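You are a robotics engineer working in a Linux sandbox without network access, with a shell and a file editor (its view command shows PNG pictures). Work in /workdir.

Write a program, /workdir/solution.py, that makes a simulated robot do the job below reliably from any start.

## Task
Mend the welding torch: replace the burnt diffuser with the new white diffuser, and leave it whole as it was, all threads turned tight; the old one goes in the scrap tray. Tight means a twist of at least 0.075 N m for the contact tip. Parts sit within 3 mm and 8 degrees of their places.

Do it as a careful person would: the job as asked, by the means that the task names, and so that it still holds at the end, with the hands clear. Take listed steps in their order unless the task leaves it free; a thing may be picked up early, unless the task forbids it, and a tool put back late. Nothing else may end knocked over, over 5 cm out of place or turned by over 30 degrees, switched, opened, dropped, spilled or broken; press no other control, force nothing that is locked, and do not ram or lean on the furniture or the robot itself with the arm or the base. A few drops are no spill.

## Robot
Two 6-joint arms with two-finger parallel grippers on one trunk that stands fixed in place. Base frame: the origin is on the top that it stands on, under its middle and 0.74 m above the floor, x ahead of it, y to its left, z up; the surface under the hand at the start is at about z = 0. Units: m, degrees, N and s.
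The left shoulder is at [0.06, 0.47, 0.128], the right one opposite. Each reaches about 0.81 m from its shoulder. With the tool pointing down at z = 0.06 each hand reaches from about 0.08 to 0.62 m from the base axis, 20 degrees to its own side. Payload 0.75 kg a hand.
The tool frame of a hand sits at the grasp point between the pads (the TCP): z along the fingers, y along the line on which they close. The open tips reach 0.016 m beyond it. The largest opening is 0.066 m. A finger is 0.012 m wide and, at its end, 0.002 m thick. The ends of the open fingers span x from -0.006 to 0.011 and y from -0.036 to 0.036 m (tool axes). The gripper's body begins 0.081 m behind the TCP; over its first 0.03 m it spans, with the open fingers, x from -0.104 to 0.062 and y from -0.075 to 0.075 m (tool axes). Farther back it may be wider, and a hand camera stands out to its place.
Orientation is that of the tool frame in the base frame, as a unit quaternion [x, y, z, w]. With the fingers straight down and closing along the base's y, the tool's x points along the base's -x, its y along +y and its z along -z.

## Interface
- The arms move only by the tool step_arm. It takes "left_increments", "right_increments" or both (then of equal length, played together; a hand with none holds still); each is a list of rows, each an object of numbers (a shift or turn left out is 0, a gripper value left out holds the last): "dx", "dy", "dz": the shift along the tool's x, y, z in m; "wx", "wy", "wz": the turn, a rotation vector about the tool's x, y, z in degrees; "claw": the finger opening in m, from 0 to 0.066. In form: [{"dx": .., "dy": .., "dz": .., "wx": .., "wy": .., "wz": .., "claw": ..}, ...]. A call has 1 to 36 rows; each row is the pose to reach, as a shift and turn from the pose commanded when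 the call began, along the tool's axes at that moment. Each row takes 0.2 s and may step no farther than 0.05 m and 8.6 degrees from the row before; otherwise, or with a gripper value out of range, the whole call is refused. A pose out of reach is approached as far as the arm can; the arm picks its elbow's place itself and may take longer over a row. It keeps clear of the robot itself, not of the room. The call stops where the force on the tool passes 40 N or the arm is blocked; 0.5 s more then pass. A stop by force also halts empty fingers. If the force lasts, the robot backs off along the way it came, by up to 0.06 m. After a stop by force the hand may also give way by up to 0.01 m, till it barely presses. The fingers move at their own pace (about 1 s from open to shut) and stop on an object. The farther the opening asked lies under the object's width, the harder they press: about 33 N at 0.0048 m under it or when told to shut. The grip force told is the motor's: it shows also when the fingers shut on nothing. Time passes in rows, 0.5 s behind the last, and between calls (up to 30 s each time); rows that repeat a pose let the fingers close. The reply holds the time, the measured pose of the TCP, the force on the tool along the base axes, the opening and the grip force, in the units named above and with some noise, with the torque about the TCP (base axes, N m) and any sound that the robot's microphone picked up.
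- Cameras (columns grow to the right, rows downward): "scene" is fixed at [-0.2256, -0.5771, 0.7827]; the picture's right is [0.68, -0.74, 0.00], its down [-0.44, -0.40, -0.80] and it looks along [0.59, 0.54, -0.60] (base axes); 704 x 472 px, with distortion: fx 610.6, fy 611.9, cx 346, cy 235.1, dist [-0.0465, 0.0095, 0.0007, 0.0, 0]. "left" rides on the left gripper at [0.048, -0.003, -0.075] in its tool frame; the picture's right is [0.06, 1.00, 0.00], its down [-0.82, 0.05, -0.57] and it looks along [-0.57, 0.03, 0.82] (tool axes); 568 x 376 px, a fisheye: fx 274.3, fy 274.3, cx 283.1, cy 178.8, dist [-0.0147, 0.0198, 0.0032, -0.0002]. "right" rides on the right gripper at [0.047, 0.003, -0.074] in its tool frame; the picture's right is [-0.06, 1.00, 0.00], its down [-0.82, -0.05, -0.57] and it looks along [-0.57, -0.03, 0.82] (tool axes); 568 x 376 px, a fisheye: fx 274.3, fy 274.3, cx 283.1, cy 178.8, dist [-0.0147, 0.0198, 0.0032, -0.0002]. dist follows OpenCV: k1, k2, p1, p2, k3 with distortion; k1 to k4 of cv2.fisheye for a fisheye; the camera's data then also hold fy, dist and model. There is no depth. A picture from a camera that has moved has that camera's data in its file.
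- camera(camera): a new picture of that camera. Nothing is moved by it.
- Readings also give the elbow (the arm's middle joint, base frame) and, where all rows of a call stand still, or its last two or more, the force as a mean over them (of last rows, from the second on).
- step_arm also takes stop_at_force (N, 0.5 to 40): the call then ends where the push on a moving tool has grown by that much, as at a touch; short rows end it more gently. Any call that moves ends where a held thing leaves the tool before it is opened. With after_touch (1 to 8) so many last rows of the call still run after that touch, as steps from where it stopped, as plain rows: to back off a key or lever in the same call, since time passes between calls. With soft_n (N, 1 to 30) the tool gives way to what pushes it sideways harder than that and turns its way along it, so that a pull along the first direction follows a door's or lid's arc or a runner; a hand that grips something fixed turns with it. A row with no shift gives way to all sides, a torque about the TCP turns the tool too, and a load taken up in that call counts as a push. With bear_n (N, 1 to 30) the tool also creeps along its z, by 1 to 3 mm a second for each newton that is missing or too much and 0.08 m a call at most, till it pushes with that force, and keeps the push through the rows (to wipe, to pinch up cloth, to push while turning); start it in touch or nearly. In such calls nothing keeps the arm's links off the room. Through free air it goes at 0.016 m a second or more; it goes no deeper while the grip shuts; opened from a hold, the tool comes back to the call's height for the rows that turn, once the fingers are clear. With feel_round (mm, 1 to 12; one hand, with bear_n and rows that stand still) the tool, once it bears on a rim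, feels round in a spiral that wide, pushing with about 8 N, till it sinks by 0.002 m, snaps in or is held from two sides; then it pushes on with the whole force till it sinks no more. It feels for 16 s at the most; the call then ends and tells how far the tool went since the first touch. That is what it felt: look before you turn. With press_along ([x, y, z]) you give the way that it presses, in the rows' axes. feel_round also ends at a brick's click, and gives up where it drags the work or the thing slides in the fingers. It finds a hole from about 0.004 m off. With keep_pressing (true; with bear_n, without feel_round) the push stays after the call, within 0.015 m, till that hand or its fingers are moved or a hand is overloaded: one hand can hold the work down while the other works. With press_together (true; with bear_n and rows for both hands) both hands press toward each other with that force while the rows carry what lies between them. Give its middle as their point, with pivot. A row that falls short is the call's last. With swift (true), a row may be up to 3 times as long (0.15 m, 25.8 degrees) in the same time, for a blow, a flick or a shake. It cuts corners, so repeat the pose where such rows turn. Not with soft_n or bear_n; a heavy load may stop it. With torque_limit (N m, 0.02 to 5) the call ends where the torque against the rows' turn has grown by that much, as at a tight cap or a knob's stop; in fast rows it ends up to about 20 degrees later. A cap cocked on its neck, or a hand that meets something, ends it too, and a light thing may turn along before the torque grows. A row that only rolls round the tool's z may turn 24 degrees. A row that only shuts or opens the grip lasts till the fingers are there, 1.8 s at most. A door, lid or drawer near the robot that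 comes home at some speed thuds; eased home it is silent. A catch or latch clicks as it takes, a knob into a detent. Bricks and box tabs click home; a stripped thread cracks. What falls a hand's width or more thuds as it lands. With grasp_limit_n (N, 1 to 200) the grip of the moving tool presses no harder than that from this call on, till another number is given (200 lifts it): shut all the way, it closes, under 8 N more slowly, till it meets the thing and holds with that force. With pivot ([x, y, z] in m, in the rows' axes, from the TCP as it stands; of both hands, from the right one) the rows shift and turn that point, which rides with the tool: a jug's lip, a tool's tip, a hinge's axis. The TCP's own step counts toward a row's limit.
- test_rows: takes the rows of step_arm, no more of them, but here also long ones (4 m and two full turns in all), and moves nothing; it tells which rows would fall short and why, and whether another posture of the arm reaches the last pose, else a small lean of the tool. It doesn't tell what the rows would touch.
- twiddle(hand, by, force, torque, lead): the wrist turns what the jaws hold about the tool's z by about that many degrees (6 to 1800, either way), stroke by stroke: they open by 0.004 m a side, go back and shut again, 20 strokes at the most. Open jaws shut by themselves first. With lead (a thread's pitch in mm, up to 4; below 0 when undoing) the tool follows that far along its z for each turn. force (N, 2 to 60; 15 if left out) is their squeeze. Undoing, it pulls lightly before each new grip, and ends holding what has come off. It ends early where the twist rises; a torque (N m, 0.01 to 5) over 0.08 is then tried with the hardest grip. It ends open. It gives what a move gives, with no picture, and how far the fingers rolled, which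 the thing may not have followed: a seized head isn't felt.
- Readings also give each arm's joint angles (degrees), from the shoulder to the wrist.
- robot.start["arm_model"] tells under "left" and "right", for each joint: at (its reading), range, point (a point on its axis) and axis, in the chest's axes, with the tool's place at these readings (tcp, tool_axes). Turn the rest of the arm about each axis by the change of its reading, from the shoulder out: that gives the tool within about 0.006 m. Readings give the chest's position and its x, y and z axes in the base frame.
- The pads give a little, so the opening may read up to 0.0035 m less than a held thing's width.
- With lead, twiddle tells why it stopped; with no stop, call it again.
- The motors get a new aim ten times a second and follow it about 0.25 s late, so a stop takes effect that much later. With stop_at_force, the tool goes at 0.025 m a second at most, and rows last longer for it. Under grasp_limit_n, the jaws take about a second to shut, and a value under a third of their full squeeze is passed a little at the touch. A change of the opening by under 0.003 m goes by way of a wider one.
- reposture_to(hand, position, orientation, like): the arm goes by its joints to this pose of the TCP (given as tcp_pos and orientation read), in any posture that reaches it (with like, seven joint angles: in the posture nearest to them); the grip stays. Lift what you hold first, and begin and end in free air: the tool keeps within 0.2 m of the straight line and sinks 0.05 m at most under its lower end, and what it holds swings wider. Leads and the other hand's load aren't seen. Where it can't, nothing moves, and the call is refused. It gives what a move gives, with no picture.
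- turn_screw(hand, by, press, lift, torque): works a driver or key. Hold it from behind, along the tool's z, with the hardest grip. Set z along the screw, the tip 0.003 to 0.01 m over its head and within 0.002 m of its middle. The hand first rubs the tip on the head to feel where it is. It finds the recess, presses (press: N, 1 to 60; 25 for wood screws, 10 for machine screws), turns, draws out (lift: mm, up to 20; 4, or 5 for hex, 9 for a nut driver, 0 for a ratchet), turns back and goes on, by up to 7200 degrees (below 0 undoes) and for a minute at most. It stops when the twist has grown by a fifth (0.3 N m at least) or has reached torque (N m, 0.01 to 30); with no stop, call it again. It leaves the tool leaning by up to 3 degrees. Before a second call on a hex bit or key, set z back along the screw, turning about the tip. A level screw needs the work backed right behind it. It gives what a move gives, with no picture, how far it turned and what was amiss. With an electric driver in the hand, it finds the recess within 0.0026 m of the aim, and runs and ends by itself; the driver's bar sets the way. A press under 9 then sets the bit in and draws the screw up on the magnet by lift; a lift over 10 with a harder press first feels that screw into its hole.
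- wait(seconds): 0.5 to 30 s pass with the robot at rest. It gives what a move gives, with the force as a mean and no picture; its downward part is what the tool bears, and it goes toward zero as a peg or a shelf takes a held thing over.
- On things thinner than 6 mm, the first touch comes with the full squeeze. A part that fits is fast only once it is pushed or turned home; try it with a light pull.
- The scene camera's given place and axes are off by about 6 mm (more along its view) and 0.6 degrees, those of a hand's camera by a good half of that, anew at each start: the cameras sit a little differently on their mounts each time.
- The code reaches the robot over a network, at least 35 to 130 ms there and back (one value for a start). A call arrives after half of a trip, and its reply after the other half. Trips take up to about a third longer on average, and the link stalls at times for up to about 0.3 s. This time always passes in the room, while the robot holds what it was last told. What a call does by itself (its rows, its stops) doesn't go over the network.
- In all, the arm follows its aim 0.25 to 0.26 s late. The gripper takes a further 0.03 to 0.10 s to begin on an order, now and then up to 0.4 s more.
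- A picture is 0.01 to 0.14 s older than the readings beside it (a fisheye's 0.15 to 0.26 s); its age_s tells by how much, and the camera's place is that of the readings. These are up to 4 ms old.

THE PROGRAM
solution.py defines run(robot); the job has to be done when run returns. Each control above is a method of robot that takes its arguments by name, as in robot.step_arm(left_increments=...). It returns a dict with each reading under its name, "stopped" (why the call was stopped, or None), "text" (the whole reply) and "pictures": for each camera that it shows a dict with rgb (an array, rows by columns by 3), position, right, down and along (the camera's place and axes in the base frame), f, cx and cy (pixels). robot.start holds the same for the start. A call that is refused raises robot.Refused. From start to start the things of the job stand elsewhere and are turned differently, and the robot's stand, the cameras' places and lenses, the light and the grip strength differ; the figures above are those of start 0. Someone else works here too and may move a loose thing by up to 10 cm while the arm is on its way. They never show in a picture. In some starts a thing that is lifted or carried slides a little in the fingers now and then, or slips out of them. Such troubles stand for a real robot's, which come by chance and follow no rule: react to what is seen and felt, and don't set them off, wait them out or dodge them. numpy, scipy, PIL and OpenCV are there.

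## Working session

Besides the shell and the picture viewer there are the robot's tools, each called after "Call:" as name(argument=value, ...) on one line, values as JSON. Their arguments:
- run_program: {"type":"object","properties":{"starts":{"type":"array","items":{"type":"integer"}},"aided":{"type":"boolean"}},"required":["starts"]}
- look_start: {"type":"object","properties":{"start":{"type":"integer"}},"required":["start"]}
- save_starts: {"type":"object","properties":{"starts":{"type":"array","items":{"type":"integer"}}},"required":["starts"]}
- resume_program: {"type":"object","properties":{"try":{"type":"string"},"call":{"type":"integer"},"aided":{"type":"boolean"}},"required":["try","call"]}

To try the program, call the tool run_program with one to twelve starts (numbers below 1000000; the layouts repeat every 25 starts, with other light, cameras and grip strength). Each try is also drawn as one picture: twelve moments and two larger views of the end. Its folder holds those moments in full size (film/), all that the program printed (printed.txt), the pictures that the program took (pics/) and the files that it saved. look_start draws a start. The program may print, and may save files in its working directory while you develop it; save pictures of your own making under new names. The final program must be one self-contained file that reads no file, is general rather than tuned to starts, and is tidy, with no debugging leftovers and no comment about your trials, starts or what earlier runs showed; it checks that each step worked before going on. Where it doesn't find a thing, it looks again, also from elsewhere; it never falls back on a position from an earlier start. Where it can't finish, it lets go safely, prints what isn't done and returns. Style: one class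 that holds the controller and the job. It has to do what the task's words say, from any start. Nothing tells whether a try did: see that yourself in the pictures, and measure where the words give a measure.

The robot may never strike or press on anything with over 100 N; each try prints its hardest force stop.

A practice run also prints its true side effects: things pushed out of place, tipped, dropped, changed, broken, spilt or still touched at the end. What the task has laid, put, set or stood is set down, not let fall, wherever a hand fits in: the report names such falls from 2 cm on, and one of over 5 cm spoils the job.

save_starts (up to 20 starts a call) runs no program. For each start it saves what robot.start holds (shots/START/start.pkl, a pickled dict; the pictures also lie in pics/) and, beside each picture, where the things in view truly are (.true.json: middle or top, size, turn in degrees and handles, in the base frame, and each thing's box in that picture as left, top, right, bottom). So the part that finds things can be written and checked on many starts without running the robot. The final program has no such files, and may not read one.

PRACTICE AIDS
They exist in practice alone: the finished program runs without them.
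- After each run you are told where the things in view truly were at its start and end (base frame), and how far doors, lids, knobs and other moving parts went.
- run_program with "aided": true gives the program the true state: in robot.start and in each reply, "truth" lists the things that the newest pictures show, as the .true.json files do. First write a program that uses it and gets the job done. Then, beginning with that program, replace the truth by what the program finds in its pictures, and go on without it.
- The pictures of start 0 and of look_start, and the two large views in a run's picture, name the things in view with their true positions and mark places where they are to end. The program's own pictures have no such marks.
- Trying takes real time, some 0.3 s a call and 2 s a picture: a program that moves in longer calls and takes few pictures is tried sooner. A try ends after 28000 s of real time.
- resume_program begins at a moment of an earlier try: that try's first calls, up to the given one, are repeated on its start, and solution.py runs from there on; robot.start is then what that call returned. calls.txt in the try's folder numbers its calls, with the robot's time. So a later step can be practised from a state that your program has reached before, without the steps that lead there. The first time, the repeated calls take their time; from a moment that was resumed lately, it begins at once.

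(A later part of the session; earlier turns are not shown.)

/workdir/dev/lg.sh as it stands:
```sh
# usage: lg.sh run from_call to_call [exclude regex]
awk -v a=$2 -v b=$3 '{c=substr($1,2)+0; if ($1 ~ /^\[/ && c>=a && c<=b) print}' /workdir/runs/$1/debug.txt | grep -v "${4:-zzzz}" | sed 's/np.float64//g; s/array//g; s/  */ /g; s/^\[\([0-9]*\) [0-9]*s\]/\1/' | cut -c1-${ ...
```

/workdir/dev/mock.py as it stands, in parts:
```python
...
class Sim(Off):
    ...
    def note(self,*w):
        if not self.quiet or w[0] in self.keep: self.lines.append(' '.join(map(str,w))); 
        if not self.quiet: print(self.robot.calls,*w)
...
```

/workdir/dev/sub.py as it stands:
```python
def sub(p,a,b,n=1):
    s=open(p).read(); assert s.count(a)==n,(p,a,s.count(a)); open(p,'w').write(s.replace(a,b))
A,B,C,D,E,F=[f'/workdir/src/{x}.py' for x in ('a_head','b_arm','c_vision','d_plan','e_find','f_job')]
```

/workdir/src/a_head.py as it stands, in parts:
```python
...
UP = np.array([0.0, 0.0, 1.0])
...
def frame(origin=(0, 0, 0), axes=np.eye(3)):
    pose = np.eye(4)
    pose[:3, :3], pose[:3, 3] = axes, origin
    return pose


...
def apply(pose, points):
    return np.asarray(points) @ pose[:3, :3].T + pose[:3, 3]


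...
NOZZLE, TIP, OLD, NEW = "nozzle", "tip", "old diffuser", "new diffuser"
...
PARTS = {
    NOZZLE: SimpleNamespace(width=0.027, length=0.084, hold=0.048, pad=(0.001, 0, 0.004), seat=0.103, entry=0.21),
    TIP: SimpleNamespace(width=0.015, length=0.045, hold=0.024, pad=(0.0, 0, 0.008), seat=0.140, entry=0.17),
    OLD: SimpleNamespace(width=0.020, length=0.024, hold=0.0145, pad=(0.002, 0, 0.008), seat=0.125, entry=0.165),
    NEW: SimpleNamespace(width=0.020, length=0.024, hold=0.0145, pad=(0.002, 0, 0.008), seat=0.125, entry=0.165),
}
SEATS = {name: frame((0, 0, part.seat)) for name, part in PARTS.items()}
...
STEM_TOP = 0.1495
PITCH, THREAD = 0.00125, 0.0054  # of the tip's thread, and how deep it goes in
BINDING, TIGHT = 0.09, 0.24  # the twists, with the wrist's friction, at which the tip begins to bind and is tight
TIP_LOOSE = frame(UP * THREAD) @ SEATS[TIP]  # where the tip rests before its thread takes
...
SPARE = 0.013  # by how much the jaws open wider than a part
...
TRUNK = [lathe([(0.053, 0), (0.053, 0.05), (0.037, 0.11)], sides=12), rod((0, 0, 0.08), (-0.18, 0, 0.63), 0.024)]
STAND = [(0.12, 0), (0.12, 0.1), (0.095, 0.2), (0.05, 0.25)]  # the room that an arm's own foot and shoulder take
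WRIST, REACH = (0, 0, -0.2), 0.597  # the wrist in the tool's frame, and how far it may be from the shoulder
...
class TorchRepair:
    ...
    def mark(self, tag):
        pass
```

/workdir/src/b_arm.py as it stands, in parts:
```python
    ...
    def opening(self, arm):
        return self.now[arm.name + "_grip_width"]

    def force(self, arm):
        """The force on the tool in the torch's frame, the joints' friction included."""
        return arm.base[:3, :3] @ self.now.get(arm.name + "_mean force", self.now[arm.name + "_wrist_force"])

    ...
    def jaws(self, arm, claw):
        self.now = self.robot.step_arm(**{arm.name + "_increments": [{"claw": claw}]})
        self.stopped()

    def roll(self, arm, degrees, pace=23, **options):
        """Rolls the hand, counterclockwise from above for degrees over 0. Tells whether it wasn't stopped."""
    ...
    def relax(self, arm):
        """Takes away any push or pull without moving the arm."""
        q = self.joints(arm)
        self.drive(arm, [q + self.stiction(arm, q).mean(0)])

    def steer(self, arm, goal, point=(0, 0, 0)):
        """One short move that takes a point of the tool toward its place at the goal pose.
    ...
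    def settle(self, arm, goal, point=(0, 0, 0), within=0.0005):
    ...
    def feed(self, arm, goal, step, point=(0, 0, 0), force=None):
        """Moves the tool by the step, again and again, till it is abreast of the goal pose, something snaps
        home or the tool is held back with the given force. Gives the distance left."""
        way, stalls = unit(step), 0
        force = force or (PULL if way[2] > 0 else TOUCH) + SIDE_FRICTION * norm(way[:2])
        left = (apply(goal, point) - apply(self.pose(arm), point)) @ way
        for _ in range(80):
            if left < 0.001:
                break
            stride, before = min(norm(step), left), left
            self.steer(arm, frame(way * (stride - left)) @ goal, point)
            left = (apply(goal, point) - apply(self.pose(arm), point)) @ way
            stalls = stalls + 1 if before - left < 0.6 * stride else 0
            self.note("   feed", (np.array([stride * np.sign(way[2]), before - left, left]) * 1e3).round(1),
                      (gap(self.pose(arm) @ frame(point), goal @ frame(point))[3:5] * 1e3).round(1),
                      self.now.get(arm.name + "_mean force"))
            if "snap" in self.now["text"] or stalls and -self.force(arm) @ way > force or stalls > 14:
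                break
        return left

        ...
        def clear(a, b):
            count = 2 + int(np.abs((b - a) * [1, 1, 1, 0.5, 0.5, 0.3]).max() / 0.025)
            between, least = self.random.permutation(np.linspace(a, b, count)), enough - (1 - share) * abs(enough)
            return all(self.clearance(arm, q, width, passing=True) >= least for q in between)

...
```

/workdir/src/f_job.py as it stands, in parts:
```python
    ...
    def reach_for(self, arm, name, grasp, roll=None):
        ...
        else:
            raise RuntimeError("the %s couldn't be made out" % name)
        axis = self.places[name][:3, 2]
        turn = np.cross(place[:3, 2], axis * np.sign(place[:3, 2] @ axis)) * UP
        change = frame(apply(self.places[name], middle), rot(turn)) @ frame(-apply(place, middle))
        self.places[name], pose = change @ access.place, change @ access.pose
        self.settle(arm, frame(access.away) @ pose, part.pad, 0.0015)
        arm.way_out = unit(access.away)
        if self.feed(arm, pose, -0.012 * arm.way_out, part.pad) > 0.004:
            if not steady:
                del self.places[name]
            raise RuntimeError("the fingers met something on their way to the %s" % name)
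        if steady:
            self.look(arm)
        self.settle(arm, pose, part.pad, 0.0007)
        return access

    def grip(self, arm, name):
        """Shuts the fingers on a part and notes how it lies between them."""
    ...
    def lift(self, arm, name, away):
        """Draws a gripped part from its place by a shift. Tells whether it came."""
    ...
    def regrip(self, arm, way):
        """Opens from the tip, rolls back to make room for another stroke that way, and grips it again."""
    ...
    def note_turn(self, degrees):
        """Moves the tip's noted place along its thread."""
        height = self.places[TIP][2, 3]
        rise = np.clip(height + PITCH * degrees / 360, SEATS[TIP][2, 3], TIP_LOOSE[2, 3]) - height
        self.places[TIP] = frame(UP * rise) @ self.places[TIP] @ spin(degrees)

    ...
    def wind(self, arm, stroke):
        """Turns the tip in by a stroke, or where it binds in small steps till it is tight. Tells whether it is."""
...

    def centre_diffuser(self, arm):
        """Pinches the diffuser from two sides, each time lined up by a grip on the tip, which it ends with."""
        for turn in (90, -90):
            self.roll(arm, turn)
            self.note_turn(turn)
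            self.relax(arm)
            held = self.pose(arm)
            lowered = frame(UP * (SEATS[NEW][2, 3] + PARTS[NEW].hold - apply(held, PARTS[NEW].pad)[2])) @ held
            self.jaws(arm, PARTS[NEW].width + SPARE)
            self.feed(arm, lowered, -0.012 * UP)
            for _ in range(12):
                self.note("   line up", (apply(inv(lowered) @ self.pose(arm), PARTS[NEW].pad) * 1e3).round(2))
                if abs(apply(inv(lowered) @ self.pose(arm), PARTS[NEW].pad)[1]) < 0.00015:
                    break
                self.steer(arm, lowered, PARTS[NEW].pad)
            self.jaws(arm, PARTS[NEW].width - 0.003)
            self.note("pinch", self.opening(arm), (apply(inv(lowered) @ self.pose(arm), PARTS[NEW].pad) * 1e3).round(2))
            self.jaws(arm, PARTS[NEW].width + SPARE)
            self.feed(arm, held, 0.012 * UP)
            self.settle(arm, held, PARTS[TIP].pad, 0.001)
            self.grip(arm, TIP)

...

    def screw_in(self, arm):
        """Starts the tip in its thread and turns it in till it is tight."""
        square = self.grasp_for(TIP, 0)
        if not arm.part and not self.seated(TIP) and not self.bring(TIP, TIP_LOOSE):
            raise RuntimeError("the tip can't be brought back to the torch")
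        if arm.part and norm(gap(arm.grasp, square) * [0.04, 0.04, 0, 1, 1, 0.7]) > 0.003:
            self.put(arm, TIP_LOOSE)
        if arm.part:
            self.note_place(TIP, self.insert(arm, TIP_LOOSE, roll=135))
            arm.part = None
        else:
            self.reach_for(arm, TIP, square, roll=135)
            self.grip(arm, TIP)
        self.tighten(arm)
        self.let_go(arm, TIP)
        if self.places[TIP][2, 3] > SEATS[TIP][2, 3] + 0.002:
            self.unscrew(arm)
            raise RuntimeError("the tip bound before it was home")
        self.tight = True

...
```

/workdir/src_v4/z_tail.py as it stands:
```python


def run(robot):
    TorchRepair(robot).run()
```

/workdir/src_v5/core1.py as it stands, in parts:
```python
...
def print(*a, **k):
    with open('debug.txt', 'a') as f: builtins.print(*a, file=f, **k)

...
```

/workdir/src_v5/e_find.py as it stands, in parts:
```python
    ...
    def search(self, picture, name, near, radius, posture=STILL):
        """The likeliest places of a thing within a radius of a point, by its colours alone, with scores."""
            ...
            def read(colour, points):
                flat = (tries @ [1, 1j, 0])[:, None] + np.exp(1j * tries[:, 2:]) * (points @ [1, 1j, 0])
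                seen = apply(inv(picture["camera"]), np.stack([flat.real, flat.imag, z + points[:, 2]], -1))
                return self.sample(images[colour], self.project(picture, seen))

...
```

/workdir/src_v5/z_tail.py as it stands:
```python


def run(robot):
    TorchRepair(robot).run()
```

Call:
run_program(starts=[72,49,50,51,52,53,54,55,56,57,58,59])

```text
start 72: the program ran to its end; ended at 776 s after 497 calls; force stops 1, the hardest at 42 N; side effects: none; picture: runs/040_start72/film.png
truly, at the start (base frame, m): white diffuser middle [0.165, 0.305, 0.012], turned -153.0 degrees; contact tip middle [0.26, 0.15, 0.163], turned -90.0 degrees; gas nozzle middle [0.26, 0.15, 0.145], turned -90.0 degrees; torch scrap top [0.21, -0.09, 0.004], turned -90.0 degrees; torch leaflet middle [0.52, 0.217, 0.133], turned -94.0 degrees
truly, at the end (base frame, m): contact tip middle [0.26, 0.15, 0.163], turned 150.0 degrees; gas nozzle middle [0.26, 0.15, 0.145], turned -90.0 degrees; burnt diffuser middle [0.209, -0.088, 0.016], turned -40.0 degrees; torch scrap top [0.21, -0.09, 0.004], turned -90.0 degrees
Trouble: the left arm was stopped
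The torch is mended.

start 49: the program ran to its end; ended at 695 s after 452 calls; force stops 0; side effects: none; picture: runs/040_start49/film.png
truly, at the start (base frame, m): white diffuser middle [0.387, 0.251, 0.012], turned -161.0 degrees; contact tip middle [0.36, 0.05, 0.163], turned -90.0 degrees; gas nozzle middle [0.36, 0.05, 0.145], turned -90.0 degrees; torch scrap top [0.31, -0.19, 0.004], turned -90.0 degrees; torch leaflet middle [0.528, 0.017, 0.133], turned -86.0 degrees; scrap tray middle [0.31, -0.19, 0.015], turned -90.0 degrees
truly, at the end (base frame, m): contact tip middle [0.36, 0.05, 0.163], turned 149.0 degrees; gas nozzle middle [0.361, 0.049, 0.145], turned -91.0 degrees; burnt diffuser middle [0.309, -0.189, 0.016], turned 110.0 degrees; torch scrap top [0.31, -0.19, 0.004], turned -90.0 degrees; scrap tray middle [0.31, -0.19, 0.015], turned -90.0 degrees
The torch is mended.

start 50: the program ran to its end; ended at 726 s after 456 calls; force stops 0; side effects: none; picture: runs/040_start50/film.png
truly, at the start (base frame, m): white diffuser middle [0.354, 0.126, 0.02], turned -41.0 degrees; contact tip middle [0.31, 0.15, 0.163], turned -90.0 degrees; gas nozzle middle [0.31, 0.15, 0.145], turned -90.0 degrees; torch scrap top [0.26, -0.09, 0.004], turned -90.0 degrees; torch leaflet middle [0.513, 0.069, 0.133], turned -92.0 degrees
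truly, at the end (base frame, m): contact tip middle [0.31, 0.15, 0.163], turned 150.0 degrees; gas nozzle middle [0.311, 0.149, 0.146], turned -88.0 degrees; burnt diffuser middle [0.26, -0.09, 0.016], turned 30.0 degrees; torch scrap top [0.26, -0.09, 0.004], turned -90.0 degrees
The torch is mended.

start 51: the program ran to its end; ended at 633 s after 411 calls; force stops 0; side effects: none; picture: runs/040_start51/film.png
truly, at the start (base frame, m): white diffuser middle [0.253, 0.089, 0.012], turned -171.0 degrees; contact tip middle [0.31, 0.05, 0.163], turned -90.0 degrees; gas nozzle middle [0.31, 0.05, 0.145], turned -90.0 degrees; torch scrap top [0.26, -0.19, 0.004], turned -90.0 degrees; scrap tray middle [0.26, -0.19, 0.015], turned -90.0 degrees; torch leaflet middle [0.512, -0.027, 0.133], turned -105.0 degrees
truly, at the end (base frame, m): contact tip middle [0.31, 0.05, 0.163], turned 142.0 degrees; gas nozzle middle [0.31, 0.05, 0.145], turned -91.0 degrees; burnt diffuser middle [0.259, -0.189, 0.016], turned -91.0 degrees; torch scrap top [0.26, -0.19, 0.004], turned -90.0 degrees; scrap tray middle [0.26, -0.19, 0.015], turned -90.0 degrees
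The torch is mended.

start 52: the program ran to its end; ended at 679 s after 439 calls; force stops 0; side effects: none; picture: runs/040_start52/film.png
truly, at the start (base frame, m): white diffuser middle [0.335, 0.137, 0.02], turned 96.0 degrees; contact tip middle [0.31, 0.15, 0.163], turned -90.0 degrees; gas nozzle middle [0.31, 0.15, 0.145], turned -90.0 degrees; torch scrap top [0.26, -0.09, 0.004], turned -90.0 degrees; torch leaflet middle [0.523, 0.208, 0.133], turned -91.0 degrees
truly, at the end (base frame, m): contact tip middle [0.31, 0.15, 0.163], turned 143.0 degrees; gas nozzle middle [0.31, 0.15, 0.145], turned -93.0 degrees; burnt diffuser middle [0.262, -0.087, 0.016], turned 129.0 degrees; torch scrap top [0.26, -0.09, 0.004], turned -90.0 degrees; torch leaflet middle [0.523, 0.208, 0.133], turned -91.0 degrees
The torch is mended.

start 53: the program ran to its end; ended at 636 s after 422 calls; force stops 0; side effects: none; picture: runs/040_start53/film.png
truly, at the start (base frame, m): white diffuser middle [0.325, 0.04, 0.02], turned -46.0 degrees; contact tip middle [0.36, 0.05, 0.163], turned -90.0 degrees; gas nozzle middle [0.36, 0.05, 0.145], turned -90.0 degrees; torch scrap top [0.31, -0.19, 0.004], turned -90.0 degrees; scrap tray middle [0.31, -0.19, 0.015], turned -90.0 degrees; torch leaflet middle [0.529, 0.002, 0.133], turned -79.0 degrees
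truly, at the end (base frame, m): contact tip middle [0.36, 0.05, 0.163], turned 150.0 degrees; gas nozzle middle [0.36, 0.049, 0.145], turned -104.0 degrees; burnt diffuser middle [0.31, -0.189, 0.016], turned -110.0 degrees; torch scrap top [0.31, -0.19, 0.004], turned -90.0 degrees; scrap tray middle [0.31, -0.19, 0.015], turned -90.0 degrees
The torch is mended.

start 54: the program ran to its end; ended at 731 s after 503 calls; force stops 0; side effects: none; picture: runs/040_start54/film.png
truly, at the start (base frame, m): white diffuser middle [0.352, 0.163, 0.009], turned -169.0 degrees; gas nozzle middle [0.36, 0.1, 0.145], turned -90.0 degrees; torch scrap top [0.31, -0.14, 0.004], turned -90.0 degrees; torch leaflet middle [0.587, 0.128, 0.133], turned -94.0 degrees
truly, at the end (base frame, m): contact tip middle [0.36, 0.1, 0.163], turned 125.0 degrees; gas nozzle middle [0.36, 0.1, 0.145], turned -93.0 degrees; burnt diffuser middle [0.307, -0.138, 0.016], turned -51.0 degrees; torch scrap top [0.31, -0.14, 0.004], turned -90.0 degrees; scrap tray middle [0.31, -0.14, 0.015], turned -90.0 degrees
The torch is mended.

start 55: the program ran to its end; ended at 725 s after 476 calls; force stops 0; side effects: none; picture: runs/040_start55/film.png
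truly, at the start (base frame, m): white diffuser middle [0.32, 0.115, 0.026], turned -70.0 degrees; contact tip middle [0.36, -0.05, 0.163], turned -90.0 degrees; gas nozzle middle [0.36, -0.05, 0.145], turned -90.0 degrees; torch scrap top [0.31, -0.29, 0.004], turned -90.0 degrees; torch leaflet middle [0.523, -0.098, 0.133], turned -94.0 degrees; scrap tray middle [0.31, -0.29, 0.015], turned -90.0 degrees
truly, at the end (base frame, m): white diffuser middle [0.36, -0.05, 0.137], turned -81.0 degrees; gas nozzle middle [0.36, -0.049, 0.146], turned -86.0 degrees; burnt diffuser middle [0.311, -0.287, 0.016], turned -143.0 degrees; torch scrap top [0.31, -0.29, 0.004], turned -90.0 degrees; scrap tray middle [0.31, -0.29, 0.015], turned -90.0 degrees
The torch is mended.

start 56: the program ran to its end; ended at 630 s after 423 calls; force stops 0; side effects: none; picture: runs/040_start56/film.png
truly, at the start (base frame, m): white diffuser middle [0.35, 0.229, 0.012], turned -147.0 degrees; contact tip middle [0.31, 0.1, 0.163], turned -90.0 degrees; gas nozzle middle [0.31, 0.1, 0.145], turned -90.0 degrees; torch scrap top [0.26, -0.14, 0.004], turned -90.0 degrees; torch leaflet middle [0.547, 0.111, 0.133], turned -79.0 degrees
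truly, at the end (base frame, m): contact tip middle [0.31, 0.1, 0.163], turned 150.0 degrees; gas nozzle middle [0.31, 0.099, 0.145], turned -85.0 degrees; burnt diffuser middle [0.261, -0.14, 0.016], turned -58.0 degrees; torch scrap top [0.26, -0.14, 0.004], turned -90.0 degrees; scrap tray middle [0.26, -0.14, 0.015], turned -90.0 degrees
The torch is mended.

start 57: the program ran to its end; ended at 648 s after 432 calls; force stops 0; side effects: none; picture: runs/040_start57/film.png
truly, at the start (base frame, m): white diffuser middle [0.283, 0.08, 0.012], turned 94.0 degrees; contact tip middle [0.26, 0.0, 0.163], turned -90.0 degrees; gas nozzle middle [0.26, 0.0, 0.145], turned -90.0 degrees; torch scrap top [0.21, -0.24, 0.004], turned -90.0 degrees; torch leaflet middle [0.48, -0.098, 0.133], turned -97.0 degrees; scrap tray middle [0.21, -0.24, 0.015], turned -90.0 degrees
truly, at the end (base frame, m): white diffuser middle [0.26, -0.001, 0.137], turned -2.0 degrees; gas nozzle middle [0.26, 0.001, 0.145], turned -80.0 degrees; burnt diffuser middle [0.216, -0.241, 0.016], turned -103.0 degrees; torch scrap top [0.21, -0.24, 0.004], turned -90.0 degrees; scrap tray middle [0.21, -0.24, 0.015], turned -90.0 degrees
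The torch is mended.

start 58: the program ran to its end; ended at 663 s after 442 calls; force stops 0; side effects: none; picture: runs/040_start58/film.png
truly, at the start (base frame, m): white diffuser middle [0.332, 0.058, 0.012], turned 23.0 degrees; contact tip middle [0.26, 0.05, 0.163], turned -90.0 degrees; gas nozzle middle [0.26, 0.05, 0.145], turned -90.0 degrees; torch scrap top [0.21, -0.19, 0.004], turned -90.0 degrees; torch leaflet middle [0.468, 0.172, 0.133], turned -87.0 degrees; scrap tray middle [0.21, -0.19, 0.015], turned -90.0 degrees
truly, at the end (base frame, m): contact tip middle [0.26, 0.05, 0.163], turned 124.0 degrees; gas nozzle middle [0.26, 0.049, 0.145], turned -90.0 degrees; burnt diffuser middle [0.21, -0.187, 0.016], turned -97.0 degrees; torch scrap top [0.21, -0.19, 0.004], turned -90.0 degrees; scrap tray middle [0.21, -0.19, 0.015], turned -90.0 degrees; torch leaflet middle [0.468, 0.172, 0.133], turned -87.0 degrees
The torch is mended.

start 59: the program ran to its end; ended at 706 s after 458 calls; force stops 0; side effects: none; picture: runs/040_start59/film.png
truly, at the start (base frame, m): white diffuser middle [0.33, 0.161, 0.012], turned -126.0 degrees; contact tip middle [0.31, 0.0, 0.163], turned -90.0 degrees; gas nozzle middle [0.31, 0.0, 0.145], turned -90.0 degrees; torch scrap top [0.26, -0.24, 0.004], turned -90.0 degrees; torch leaflet middle [0.488, -0.003, 0.133], turned -95.0 degrees; scrap tray middle [0.26, -0.24, 0.015], turned -90.0 degrees
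truly, at the end (base frame, m): contact tip middle [0.31, 0.0, 0.163], turned 149.0 degrees; gas nozzle middle [0.31, -0.001, 0.146], turned -98.0 degrees; burnt diffuser middle [0.261, -0.242, 0.016], turned -115.0 degrees; torch scrap top [0.26, -0.24, 0.004], turned -90.0 degrees; scrap tray middle [0.26, -0.24, 0.015], turned -90.0 degrees
The torch is mended.
```

```bash
cd /workdir; grep -n -B28 -A22 "trouble" runs/040_start72/debug.txt | sed 's/np.float64//g; s/array//g; s/  */ /g' | cut -c1-210; grep carry runs/040_start72/debug.txt
```

```text
128-[23 52s] MARK surveyed call 23 cpu 14
129-[23 52s] carry new diffuser left -25 3.98 [-133. 7. 0.]
130-[23 52s] travel right 0 0 0.85 1.0 [ 8. -33. 115. 4. 99. 12.]
131-[24 88s] travel left 0 0 0.85 1.0 [ 43. -3. 135. 15. 72. 22.]
132-[27 92s] refine left 198 208 0 0 [ 0.02 -0.08 0.22] [ 0.5 -2.4 -0.6]
133-[27 92s] LOOK 6 left True tcp [-93.5 149.7 55. ] err [ 7.3 0.1 -0.1 -1.4 -1.1 3.3]
134-[27 92s] search new diffuser [(0.67, [-94.0, 155.0]), (0.23, [-91.0, 184.0]), (0.26, [-72.0, 252.0]), (0.3, [-75.0, 130.0]), (0.18, [-104.0, 115.0])]
135-[27 92s] search new diffuser [(0.53, [-103.0, 146.0]), (0.24, [-78.0, 179.0]), (0.23, [-72.0, 218.0]), (0.31, [-95.0, 156.0]), (0.24, [-76.0, 266.0])]
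136-[27 92s] locate new diffuser 48 60 [-0. 0. -0.] [-1. 0. 0.1]
137-[27 92s] locate new diffuser 14 67 [-0. -0. 0.] [-2.8 -1. -0.3]
138-[27 92s] locate new diffuser 10 45 [ 0. -0. 0.] [-2. -3. -0.8]
139-[27 92s] locate new diffuser 0 7 [-0.2 -0.6 0. ] [11. -2.1 3.7]
140-[27 92s] locate new diffuser 16 47 [ 0. -0. 9.6] [1.3 2. 0.5]
141-[27 92s] locate new diffuser 23 68 [-0. -0. 14.] [-1.7 2.7 -0.5]
142-[27 92s] locate new diffuser 4 23 [-0. 0. -5.2] [ 0.1 -2.3 -0.1]
143-[27 92s] locate new diffuser 17 65 [ 0. -0. 21.3] [-2. -0.7 -0.4]
144-[27 92s] locate new diffuser 47 60 [0. 0. 0.] [ 0.5 -0.4 0.5]
145-[27 92s] spotted new diffuser 0.86 [-95.3 155.2 0.1] [0. 0. 1.]
146-[27 92s] settle [0.44 0.77 0.37] [ 2.5 0.69 -0.47]
147-[28 94s] settle [ 0.37 0.08 -1.25] [ 1.07 -0.16 1.36]
148-[29 96s] feed [-12. 11.1 21. ] [0.5 1.4] [-1.57, 2.43, 2.12]
149-[30 97s] feed [-12. 11.2 9.8] [-0.5 0.8] [1.09, -1.49, 3.63]
150-[31 98s] feed [-9.8 6.4 3.4] [-0.5 0.1] [1.5, -0.58, 17.86]
151-[32 100s] feed [-3.4 0.3 3.2] [-0.5 0.4] [1.99, 2.24, 33.28]
152-[32 100s] settle [ 0.03 0.27 -0.66] [-0.51 0.36 -3.15]
153-[33 100s] TEXT step_arm stopped in row 3 (left hand): the force on the tool passed its limit at 42 N (the readings are from after the stop); the commanded pose is now the measured one ['stops so far: 1, the
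154-[34 100s] TEXT reposture_to None ['stops so far: 1, the hardest at 42 N']
155-[35 101s] TEXT reposture_to None ['stops so far: 1, the hardest at 42 N']
156:[35 102s] trouble the left arm was stopped
157-[36 102s] TEXT wait None ['stops so far: 1, the hardest at 42 N']
158-[37 103s] TEXT step_arm None ['stops so far: 1, the hardest at 42 N']
159-[38 104s] TEXT step_arm None ['stops so far: 1, the hardest at 42 N']
160-[38 105s] feed [12. 12.4 32.6] [-1.6 0.3] [-0.04, 0.43, -5.47]
161-[39 105s] TEXT step_arm None ['stops so far: 1, the hardest at 42 N']
162-[39 106s] feed [12. 11.3 21.3] [-0.1 -0.3] [-0.87, 0.54, -5.67]
163-[40 106s] TEXT step_arm None ['stops so far: 1, the hardest at 42 N']
164-[40 108s] feed [12. 13.7 7.6] [ 1.3 -1.1] [-0.83, -0.28, -5.96]
165-[41 108s] TEXT step_arm None ['stops so far: 1, the hardest at 42 N']
166-[41 109s] feed [ 7.6 9.2 -1.5] [-1.2 -0.3] [-0.28, 0.18, -5.45]
167-[42 109s] TEXT wait None ['stops so far: 1, the hardest at 42 N']
168-[43 110s] TEXT reposture_to None ['stops so far: 1, the hardest at 42 N']
169-[44 111s] TEXT reposture_to None ['stops so far: 1, the hardest at 42 N']
170-[44 112s] carry new diffuser left 0 2.87 [-133. 7. 0.]
171-[44 112s] travel left 0 0 0.85 0.84 [ 56. -22. 142. 1. 62. 53.]
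172-[45 112s] TEXT step_arm None ['stops so far: 1, the hardest at 42 N']
173-[46 143s] TEXT wait None ['stops so far: 1, the hardest at 42 N']
174-[47 144s] refine left 274 289 0 0 [-0.06 -0.15 -0.1 ] [ 0.1 -0.3 0.5]
175-[47 144s] LOOK 7 left True tcp [-93.7 150.2 84.1] err [ 7.5 -0.1 0.1 -1.4 -1.3 3.5]
176-[47 144s] search new diffuser [(0.57, [-92.0, 157.0]), (0.3, [-75.0, 191.0]), (0.32, [-81.0, 255.0]), (0.3, [-80.0, 234.0]), (0.24, [-75.0, 115.0])]
177-[47 144s] search new diffuser [(0.59, [-79.0, 156.0]), (0.33, [-72.0, 181.0]), (0.25, [-86.0, 256.0]), (0.25, [-61.0, 107.0]), (0.3, [-76.0, 256.0])]
178-[47 144s] locate new diffuser 47 59 [-0. -0. -0.] [-3.7 -1.7 -0.6]
[23 52s] carry new diffuser left -25 3.98 [-133.    7.    0.]
[44 112s] carry new diffuser left 0 2.87 [-133.    7.    0.]
[78 185s] carry nozzle left 0 0.04 [ 64. 123.   0.]
[192 338s] carry old diffuser right 33 0.95 [ -51. -240.    4.]
[237 406s] carry new diffuser right 33 0.6 [  0.   0. 125.]
[436 698s] carry nozzle left 0 0.04 [  0.   0. 103.]
```

```bash
cd /workdir && python3 - <<'E'
import glob,re,numpy as np
rows=[]
for f in glob.glob('runs/0[34]*/debug.txt'):
    L=open(f).read().split('\n')
    for i,l in enumerate(L):
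        m=re.match(r'\[(\d+) .*feed \[([^\]]*)\] \[([^\]]*)\] \[([^\]]*)\]',l)
        if m:
            a=np.array(m[2].split(),float); F=np.array(m[4].split(','),float)
            if a[0]<0: rows.append((f[5:16],int(m[1]),*a,*F))
ns=[r for r in rows if r[3]>=0.6*-r[2]]
z=np.array([r[7] for r in ns]); print(len(ns),np.percentile(z,[50,90,99,99.7,100]))
for r in sorted(ns,key=lambda r:-r[7])[:14]: print(r[0],r[1],np.round(r[2:],1))
z=np.array([r[7] for r in rows]); print('all',len(z),np.percentile(z,[50,90,99,99.7,100]))
for r in sorted(rows,key=lambda r:-r[7])[:12]: print(r[0],r[1],np.round(r[2:],1))
E
```

```text
2453 [ 2.64     4.138    8.6048  10.10304 17.86   ]
040_start72 31 [-9.8  6.4  3.4  1.5 -0.6 17.9]
040_start59 273 [-4.   3.3  6.3  2.2 -4.9 17.2]
033_start7/ 476 [-4.   4.  16.5 -1.2  2.5 11.5]
040_start56 414 [-4.   5.1 14.6 -1.2  1.2 10.5]
040_start72 488 [-4.   2.7 15.  -1.6  4.4 10.5]
040_start72 487 [-4.   2.9 17.7 -0.2  2.7 10.4]
033_start2/ 443 [-4.   2.9 17.3 -0.7  0.6 10.2]
040_start59 448 [-4.   4.4 15.8  0.3 -1.5 10.2]
035_start47 579 [-4.   5.7 14.5  2.1  1.5 10. ]
040_start49 275 [ -4.    3.4   5.8   7.7 -10.3   9.9]
033_start36 413 [-4.   5.6 15.3 -1.7  4.3  9.8]
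033_start24 471 [-4.   3.7 18.5 -7.6  8.5  9.4]
040_start54 493 [-4.   5.5 15.4 -1.1  3.1  9.3]
040_start53 262 [-4.   5.3  6.6  5.5 -7.7  9.3]
all 3339 [ 2.93    8.852  12.7648 15.3446 33.28  ]
040_start72 32 [-3.4  0.3  3.2  2.   2.2 33.3]
040_start59 274 [-4.   0.1  6.2 -0.3 -0.4 22.7]
040_start49 99 [-3.   0.3  8.5 -0.2  2.3 21.3]
033_start6/ 45 [-3.   0.1  7.8 -0.2  0.2 18.3]
040_start72 31 [-9.8  6.4  3.4  1.5 -0.6 17.9]
040_start59 273 [-4.   3.3  6.3  2.2 -4.9 17.2]
033_start17 92 [-3.   0.3  8.3 -0.4 -1.2 16.8]
033_start24 225 [-3.   0.2  8.5 -4.4 -4.1 16.2]
030_start17 46 [-3.   0.   8.6 -0.   0.  16. ]
033_start36 177 [-3.  -0.2  7.3 -2.1 -4.6 15.6]
030_start23 102 [-3.   0.   8.1  7.4 -7.1 15.4]
030_start0/ 47 [-3.   0.1  7.8 -2.1  4.1 14.3]
```

```bash
cd /workdir && python3 - <<'E'
exec(open('dev/sub.py').read())
sub(A, "STAND = [(0.12, 0), (0.12, 0.1), (0.095, 0.2), (0.05, 0.25)]", "STAND = [(0.11, 0), (0.11, 0.1), (0.085, 0.2), (0.04, 0.25)]")
sub(B, """            if "snap" in self.now["text"] or stalls and -self.force(arm) @ way > force or stalls > 14:
""", """            if "snap" in self.now["text"] or -self.force(arm) @ way > force * (1 if stalls else 1.6) or stalls > 14:
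""")
sub(F, """        if self.feed(arm, pose, -0.012 * arm.way_out, part.pad) > 0.004:
            if not steady:
                del self.places[name]
            raise RuntimeError("the fingers met something on their way to the %s" % name)
""", """        left = self.feed(arm, pose, -0.012 * arm.way_out, part.pad)
        if left > 0.004:
            if not steady:
                del self.places[name]
            raise RuntimeError("the fingers met something on their way to the %s" % name)
        if left > 0.001:
            pose = frame((left + 0.001) * arm.way_out) @ pose
            self.relax(arm)
""")
E
OMP_NUM_THREADS=1 python3 dev/mock.py 22 & OMP_NUM_THREADS=1 python3 dev/mock.py 0 | cut -c1-200; wait; python3 dev/build.py dev
```

```text
0 ok  sim 671s calls 460 pics 31 cpu 48 worst 0.40 (19, 'left', array([ 0.045, -0.022,  0.05 ])) | new l 33 3.52;noz l 0 0.01;old r 42 1.14;new r 42 1.03
22 ok  sim 636s calls 439 pics 31 cpu 70 worst 0.67  | new l 0 2.77;noz l 0 0.01;old r 33 0.96;new r 33 0.58
1678 lines
```

Call:
run_program(starts=[97,60,61,62,63,64,65,66,67,68,69,70])

```text
start 97: the program ran to its end; ended at 663 s after 440 calls; force stops 0; side effects: none; picture: runs/041_start97/film.png
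truly, at the start (base frame, m): white diffuser middle [0.165, 0.305, 0.012], turned -153.0 degrees; contact tip middle [0.26, 0.15, 0.163], turned -90.0 degrees; gas nozzle middle [0.26, 0.15, 0.145], turned -90.0 degrees; torch scrap top [0.21, -0.09, 0.004], turned -90.0 degrees; torch leaflet middle [0.52, 0.217, 0.133], turned -94.0 degrees
truly, at the end (base frame, m): contact tip middle [0.26, 0.15, 0.163], turned 139.0 degrees; gas nozzle middle [0.26, 0.15, 0.145], turned -93.0 degrees; burnt diffuser middle [0.21, -0.089, 0.016], turned -48.0 degrees; torch scrap top [0.21, -0.09, 0.004], turned -90.0 degrees
The torch is mended.

start 60: the program ran to its end; ended at 675 s after 451 calls; force stops 0; side effects: none; picture: runs/041_start60/film.png
truly, at the start (base frame, m): white diffuser middle [0.215, 0.283, 0.026], turned 80.0 degrees; contact tip middle [0.26, 0.05, 0.163], turned -90.0 degrees; gas nozzle middle [0.26, 0.05, 0.145], turned -90.0 degrees; torch scrap top [0.21, -0.19, 0.004], turned -90.0 degrees; torch leaflet middle [0.474, -0.041, 0.133], turned -100.0 degrees; scrap tray middle [0.21, -0.19, 0.015], turned -90.0 degrees
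truly, at the end (base frame, m): contact tip middle [0.26, 0.05, 0.163], turned 150.0 degrees; gas nozzle middle [0.261, 0.049, 0.145], turned -86.0 degrees; burnt diffuser middle [0.209, -0.188, 0.016], turned -91.0 degrees; torch scrap top [0.21, -0.19, 0.004], turned -90.0 degrees; scrap tray middle [0.21, -0.19, 0.015], turned -90.0 degrees
The torch is mended.

start 61: the program ran to its end; ended at 745 s after 530 calls; force stops 0; side effects: none; picture: runs/041_start61/film.png
truly, at the start (base frame, m): white diffuser middle [0.132, 0.126, 0.012], turned -156.0 degrees; contact tip middle [0.21, 0.05, 0.163], turned -90.0 degrees; gas nozzle middle [0.21, 0.05, 0.145], turned -90.0 degrees; torch scrap top [0.16, -0.19, 0.004], turned -90.0 degrees; torch leaflet middle [0.385, -0.041, 0.133], turned -94.0 degrees; scrap tray middle [0.16, -0.19, 0.015], turned -90.0 degrees
truly, at the end (base frame, m): contact tip middle [0.21, 0.05, 0.163], turned 150.0 degrees; gas nozzle middle [0.21, 0.05, 0.146], turned -77.0 degrees; burnt diffuser middle [0.159, -0.188, 0.016], turned -89.0 degrees; torch scrap top [0.16, -0.19, 0.004], turned -90.0 degrees; scrap tray middle [0.16, -0.19, 0.015], turned -90.0 degrees
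The torch is mended.

start 62: the program ran to its end; ended at 696 s after 483 calls; force stops 0; side effects: none; picture: runs/041_start62/film.png
truly, at the start (base frame, m): white diffuser middle [0.438, 0.155, 0.012], turned -164.0 degrees; contact tip middle [0.36, 0.1, 0.163], turned -90.0 degrees; gas nozzle middle [0.36, 0.1, 0.145], turned -90.0 degrees; torch scrap top [0.31, -0.14, 0.004], turned -90.0 degrees; scrap tray middle [0.31, -0.14, 0.015], turned -90.0 degrees
truly, at the end (base frame, m): contact tip middle [0.36, 0.1, 0.163], turned 150.0 degrees; gas nozzle middle [0.36, 0.099, 0.145], turned -93.0 degrees; burnt diffuser middle [0.312, -0.135, 0.016], turned -141.0 degrees; torch scrap top [0.31, -0.14, 0.004], turned -90.0 degrees; scrap tray middle [0.31, -0.14, 0.015], turned -90.0 degrees
The torch is mended.

start 63: the program ran to its end; ended at 710 s after 482 calls; force stops 0; side effects: none; picture: runs/041_start63/film.png
truly, at the start (base frame, m): white diffuser middle [0.349, 0.047, 0.012], turned -129.0 degrees; contact tip middle [0.26, 0.0, 0.163], turned -90.0 degrees; gas nozzle middle [0.26, 0.0, 0.145], turned -90.0 degrees; torch scrap top [0.21, -0.24, 0.004], turned -90.0 degrees; scrap tray middle [0.21, -0.24, 0.015], turned -90.0 degrees; torch leaflet middle [0.506, 0.097, 0.133], turned -90.0 degrees
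truly, at the end (base frame, m): white diffuser middle [0.26, 0.001, 0.137], turned -93.0 degrees; gas nozzle middle [0.26, 0.001, 0.146], turned -94.0 degrees; burnt diffuser middle [0.212, -0.241, 0.016], turned -112.0 degrees; torch scrap top [0.21, -0.24, 0.004], turned -90.0 degrees; scrap tray middle [0.21, -0.24, 0.015], turned -90.0 degrees
The torch is mended.

start 64: the program ran to its end; ended at 651 s after 409 calls; force stops 0; side effects: none; picture: runs/041_start64/film.png
truly, at the start (base frame, m): white diffuser middle [0.257, 0.003, 0.02], turned 95.0 degrees; contact tip middle [0.26, 0.1, 0.163], turned -90.0 degrees; gas nozzle middle [0.26, 0.1, 0.145], turned -90.0 degrees; torch scrap top [0.21, -0.14, 0.004], turned -90.0 degrees; torch leaflet middle [0.429, 0.115, 0.133], turned -93.0 degrees; scrap tray middle [0.21, -0.14, 0.015], turned -90.0 degrees
truly, at the end (base frame, m): contact tip middle [0.26, 0.1, 0.163], turned 148.0 degrees; gas nozzle middle [0.26, 0.1, 0.145], turned -94.0 degrees; burnt diffuser middle [0.211, -0.137, 0.016], turned -140.0 degrees; torch scrap top [0.21, -0.14, 0.004], turned -90.0 degrees; scrap tray middle [0.21, -0.14, 0.015], turned -90.0 degrees
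The torch is mended.

start 65: the program ran to its end; ended at 597 s after 401 calls; force stops 0; side effects: none; picture: runs/041_start65/film.png
truly, at the start (base frame, m): white diffuser middle [0.096, 0.183, 0.012], turned 60.0 degrees; contact tip middle [0.21, 0.05, 0.163], turned -90.0 degrees; gas nozzle middle [0.21, 0.05, 0.145], turned -90.0 degrees; torch scrap top [0.16, -0.19, 0.004], turned -90.0 degrees; torch leaflet middle [0.47, 0.033, 0.133], turned -91.0 degrees; scrap tray middle [0.16, -0.19, 0.015], turned -90.0 degrees
truly, at the end (base frame, m): contact tip middle [0.21, 0.05, 0.163], turned 148.0 degrees; gas nozzle middle [0.21, 0.05, 0.146], turned -92.0 degrees; burnt diffuser middle [0.159, -0.189, 0.016], turned -100.0 degrees; torch scrap top [0.16, -0.19, 0.004], turned -90.0 degrees; scrap tray middle [0.16, -0.19, 0.015], turned -90.0 degrees
The torch is mended.

start 66: the program ran to its end; ended at 632 s after 405 calls; force stops 0; side effects: none; picture: runs/041_start66/film.png
truly, at the start (base frame, m): white diffuser middle [0.386, 0.059, 0.012], turned 9.0 degrees; contact tip middle [0.31, 0.0, 0.163], turned -90.0 degrees; gas nozzle middle [0.31, 0.0, 0.145], turned -90.0 degrees; torch scrap top [0.26, -0.24, 0.004], turned -90.0 degrees; scrap tray middle [0.26, -0.24, 0.015], turned -90.0 degrees; torch leaflet middle [0.597, -0.044, 0.133], turned -87.0 degrees
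truly, at the end (base frame, m): white diffuser middle [0.31, 0.0, 0.137], turned -11.0 degrees; contact tip middle [0.31, 0.0, 0.163], turned 135.0 degrees; gas nozzle middle [0.31, 0.0, 0.145], turned -90.0 degrees; burnt diffuser middle [0.261, -0.241, 0.016], turned -101.0 degrees; torch scrap top [0.26, -0.24, 0.004], turned -90.0 degrees; scrap tray middle [0.26, -0.24, 0.015], turned -90.0 degrees
The torch is mended.

start 67: the program ran to its end; ended at 713 s after 491 calls; force stops 0; side effects: none; picture: runs/041_start67/film.png
truly, at the start (base frame, m): white diffuser middle [0.297, 0.293, 0.012], turned 52.0 degrees; contact tip middle [0.26, 0.15, 0.163], turned -90.0 degrees; gas nozzle middle [0.26, 0.15, 0.145], turned -90.0 degrees; torch scrap top [0.21, -0.09, 0.004], turned -90.0 degrees; torch leaflet middle [0.478, 0.271, 0.133], turned -106.0 degrees
truly, at the end (base frame, m): contact tip middle [0.26, 0.15, 0.163], turned 140.0 degrees; gas nozzle middle [0.26, 0.15, 0.145], turned -90.0 degrees; burnt diffuser middle [0.209, -0.089, 0.016], turned -39.0 degrees; torch scrap top [0.21, -0.09, 0.004], turned -90.0 degrees; torch leaflet middle [0.478, 0.271, 0.133], turned -106.0 degrees
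The torch is mended.

start 68: the program ran to its end; ended at 931 s after 624 calls; force stops 0; side effects: none; picture: runs/041_start68/film.png
truly, at the start (base frame, m): white diffuser middle [0.281, 0.05, 0.012], turned 22.0 degrees; contact tip middle [0.26, 0.0, 0.163], turned -90.0 degrees; gas nozzle middle [0.26, 0.0, 0.145], turned -90.0 degrees; torch scrap top [0.21, -0.24, 0.004], turned -90.0 degrees; scrap tray middle [0.21, -0.24, 0.015], turned -90.0 degrees; torch leaflet middle [0.54, 0.039, 0.133], turned -90.0 degrees
truly, at the end (base frame, m): white diffuser middle [0.26, 0.0, 0.137], turned -41.0 degrees; gas nozzle middle [0.26, 0.0, 0.146], turned -91.0 degrees; burnt diffuser middle [0.21, -0.237, 0.016], turned -79.0 degrees; torch scrap top [0.21, -0.24, 0.004], turned -90.0 degrees; scrap tray middle [0.21, -0.24, 0.015], turned -90.0 degrees
The torch is mended.

start 69: the program ran to its end; ended at 934 s after 665 calls; force stops 0; side effects: none; picture: runs/041_start69/film.png
truly, at the start (base frame, m): white diffuser middle [0.264, 0.22, 0.012], turned -4.0 degrees; gas nozzle middle [0.36, 0.05, 0.145], turned -90.0 degrees; torch scrap top [0.31, -0.19, 0.004], turned -90.0 degrees; scrap tray middle [0.31, -0.19, 0.015], turned -90.0 degrees; torch leaflet middle [0.55, 0.161, 0.133], turned -91.0 degrees
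truly, at the end (base frame, m): contact tip middle [0.36, 0.05, 0.163], turned 150.0 degrees; gas nozzle middle [0.36, 0.049, 0.146], turned -94.0 degrees; burnt diffuser middle [0.312, -0.186, 0.016], turned -141.0 degrees; torch scrap top [0.31, -0.19, 0.004], turned -90.0 degrees; scrap tray middle [0.31, -0.19, 0.015], turned -90.0 degrees
The torch is mended.

start 70: the program ran to its end; ended at 671 s after 440 calls; force stops 0; side effects: none; picture: runs/041_start70/film.png
truly, at the start (base frame, m): white diffuser middle [0.344, 0.162, 0.012], turned -3.0 degrees; contact tip middle [0.31, 0.05, 0.163], turned -90.0 degrees; gas nozzle middle [0.31, 0.05, 0.145], turned -90.0 degrees; torch scrap top [0.26, -0.19, 0.004], turned -90.0 degrees; scrap tray middle [0.26, -0.19, 0.015], turned -90.0 degrees; torch leaflet middle [0.522, 0.129, 0.133], turned -96.0 degrees
truly, at the end (base frame, m): contact tip middle [0.31, 0.05, 0.163], turned 148.0 degrees; gas nozzle middle [0.31, 0.05, 0.145], turned -81.0 degrees; burnt diffuser middle [0.26, -0.186, 0.016], turned -98.0 degrees; torch scrap top [0.26, -0.19, 0.004], turned -90.0 degrees; scrap tray middle [0.26, -0.19, 0.015], turned -90.0 degrees
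The torch is mended.
```

```bash
cd /workdir; cat > dev/stops.py <<'E'
import glob,re,sys
for d in sorted(sum((glob.glob(f'runs/{r}_start*') for r in sys.argv[1:]),[])):
    out=[]; cr=[]
    def flush():
        if cr: out.append('%s..%s(%d)'%(cr[0],cr[-1],len(cr)) if len(cr)>1 else cr[0]); cr.clear()
    for l in open(d+'/debug.txt'):
        m=re.search(r'creep (\S+) (\S+)',l)
        if m: cr.append('%.0f:%.2f'%(float(m[1]),float(m[2])))
        m=re.search(r'pinch (\S+) \[([^\]]*)\]',l)
        if m: flush(); out.append('p%+.1f'%float(m[2].split()[1]))
        if 'trouble' in l: flush(); out.append('T')
    flush(); print(d[5:],' '.join(out))
E
python3 dev/stops.py 035 040 041
```

```text
035_start44 p-0.2 p+0.3 170:0.33 p-0.1 p-0.0 63:0.12..76:0.29(8)
035_start47 p+0.2 p+0.6 208:0.21..211:0.25(2) p-0.5 p+0.2 119:0.19..123:0.26(3) p+0.1 p-0.0 15:0.08..32:0.35(10)
040_start49 p+0.4 p-0.4 111:0.10..123:0.26(7)
040_start50 p-0.1 p-0.1 117:0.15..126:0.34(6)
040_start51 p-0.0 p-0.1 111:0.12..133:0.38(8)
040_start52 p+0.2 p-0.2 133:0.36
040_start53 p+0.1 p-0.0 127:0.35
040_start54 p-0.5 p-0.1 155:0.34 p+0.2 p-0.3 77:0.12..116:0.35(7)
040_start55 p+0.1 p-0.7 132:0.37
040_start56 p+0.2 p+0.1 120:0.16..125:0.33(4)
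040_start57 p+0.0 p-0.2 128:0.37
040_start58 p+0.2 p+0.5 117:0.02..151:0.36(7)
040_start59 p-0.0 p+0.2 120:0.15..125:0.35(4)
040_start72 T p+0.1 p+0.1 107:0.09..125:0.36(10)
041_start60 p+0.6 p+0.2 120:0.19..124:0.26(3)
041_start61 p-0.1 p-0.5 209:0.25 p-0.5 p+0.5 76:0.42 p-1.0 p-0.0 69:0.11..79:0.26(6)
041_start62 p+0.1 p+0.3 118:0.16..125:0.28(5)
041_start63 p+0.2 p-0.7 154:0.40 p-0.3 p-0.1 90:0.27
041_start64 p+0.7 p+0.3 127:0.36
041_start65 p-0.1 p-0.1 128:0.34
041_start66 p+0.3 p-0.3 141:0.33
041_start67 p-0.1 p+0.2 177:0.35 p+0.2 p-0.1 78:0.37
041_start68 p-0.0 p+0.2 212:0.26 p+0.0 p-0.2 113:0.12..121:0.28(5) p+0.2 p-0.1 20:0.15..33:0.27(8)
041_start69 p+0.8 p-0.5 156:0.34 p+0.4 p+0.0 172:0.18..174:0.25(2) p+0.5 p+0.1 22:0.14..63:0.28(7) p+0.0 p+0.1 82:0.16..90:0.24(5)
041_start70 p+0.1 p+0.1 127:0.37
041_start97 p-0.6 p-0.1 137:0.30
```

```bash
cd /workdir && python3 dev/stops.py 023 024 025 026 028 2>/dev/null | awk '{print $1, $NF}' | sed 's/[0-9]*:[-0-9.]*\.\.//; s/([0-9]*)//' | tr '\n' ';'
```

```text
023_start0 T;023_start10 129:0.36;023_start12 216:0.29;023_start14 T;023_start16 172:0.37;023_start2 125:0.26;023_start3 130:0.35;023_start4 126:0.33;023_start7 131:0.39;023_start8 126:0.27;024_start0 T;025_start0 T;025_start1 T;025_start14 T;025_start15 T;025_start17 T;025_start18 124:0.31;025_start19 211:0.26;025_start20 126:0.33;025_start5 T;025_start6 167:0.30;025_start7 212:0.25;025_start9 150:0.34;026_start0 128:0.34;026_start1 T;026_start15 138:0.26;026_start17 T;026_start2 146:0.35;026_start21 211:0.30;026_start22 128:0.36;026_start23 133:0.34;026_start24 156:0.30;026_start5 T;028_start17 126:0.30;028_start2 127:0.30;028_start21 134:0.33;028_start24 132:0.35;028_start26 124:0.28;028_start28 211:0.25;028_start33 125:0.37;028_start36 147:0.36;
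```

```bash
cd /workdir && python3 - <<'E'
exec(open('dev/sub.py').read())
s=open(F).read(); a=s.index("    def centre_diffuser"); b=s.index("    def screw_in")
s=s[:a]+'''    def pinch(self, arm, pose):
        """Pinches the diffuser lightly, so that it comes to lie midway between the fingers at a pose."""
        def aside():
            self.note("   line up", (apply(inv(pose) @ self.pose(arm), PARTS[NEW].pad) * 1e3).round(2))
            return abs(apply(inv(pose) @ self.pose(arm), PARTS[NEW].pad)[1])

        for _ in range(20):
            if aside() > 0.00015:
                self.steer(arm, pose, PARTS[NEW].pad)
                continue
            self.jaws(arm, PARTS[NEW].width - 0.003)
            self.note("pinch", self.opening(arm), (apply(inv(pose) @ self.pose(arm), PARTS[NEW].pad) * 1e3).round(2))
            exact = aside() < 0.00022
            self.jaws(arm, PARTS[NEW].width + SPARE)
            if exact:
                return

    def centre_diffuser(self, arm):
        """Pinches the diffuser from two sides, each time lined up by a grip on the tip, which it ends with."""
        for turn in (90, -90):
            self.roll(arm, turn)
            self.note_turn(turn)
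            self.relax(arm)
            held = self.pose(arm)
            lowered = frame(UP * (SEATS[NEW][2, 3] + PARTS[NEW].hold - apply(held, PARTS[NEW].pad)[2])) @ held
            self.jaws(arm, PARTS[NEW].width + SPARE)
            self.feed(arm, lowered, -0.012 * UP)
            self.pinch(arm, lowered)
            self.feed(arm, held, 0.012 * UP)
            self.settle(arm, held, PARTS[TIP].pad, 0.001)
            self.grip(arm, TIP)

    def tighten(self, arm):
        """Turns the gripped tip in till it is tight.

        The first stroke is a short one, so that the last begins well before the tip binds. A diffuser that
        sits off centre lets the tip run on past its seat, so it is centred on the way, and again if need be."""
        for count in range(16):
            tight = self.wind(arm, 240 if count else 120)
            overrun = tight and self.places[TIP][2, 3] < TIP_LOOSE[2, 3] - OVERRUN and count < 12
            if tight and not overrun:
                return
            if not tight and not count and self.lift(arm, TIP, 0.008 * UP):
                raise RuntimeError("the tip's thread didn't take")
            if overrun:
                self.regrip(arm, 1)
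                self.roll(arm, 180)
                self.note_turn(180)
            if overrun or count == 4:
                self.mark("centre")
                self.centre_diffuser(arm)
            self.regrip(arm, -1)
        raise RuntimeError("the tip doesn't get tight")

'''+s[b:]
open(F,'w').write(s)
sub(A, "PITCH, THREAD = 0.00125, 0.0054  # of the tip's thread, and how deep it goes in\n", "PITCH, THREAD = 0.00125, 0.0054  # of the tip's thread, and how deep it can go in\nOVERRUN = 0.0052  # a tip that has gone in deeper than this has run past its seat\n")
E
grep -n "roll(arm, 1[28]0)" -B3 -A8 src/f_job.py | head -40
```

```text
308-                raise RuntimeError("the tip's thread didn't take")
309-            if overrun:
310-                self.regrip(arm, 1)
311:                self.roll(arm, 180)
312-                self.note_turn(180)
313-            if overrun or count == 4:
314-                self.mark("centre")
315-                self.centre_diffuser(arm)
316-            self.regrip(arm, -1)
317-        raise RuntimeError("the tip doesn't get tight")
318-
319-    def screw_in(self, arm):
```

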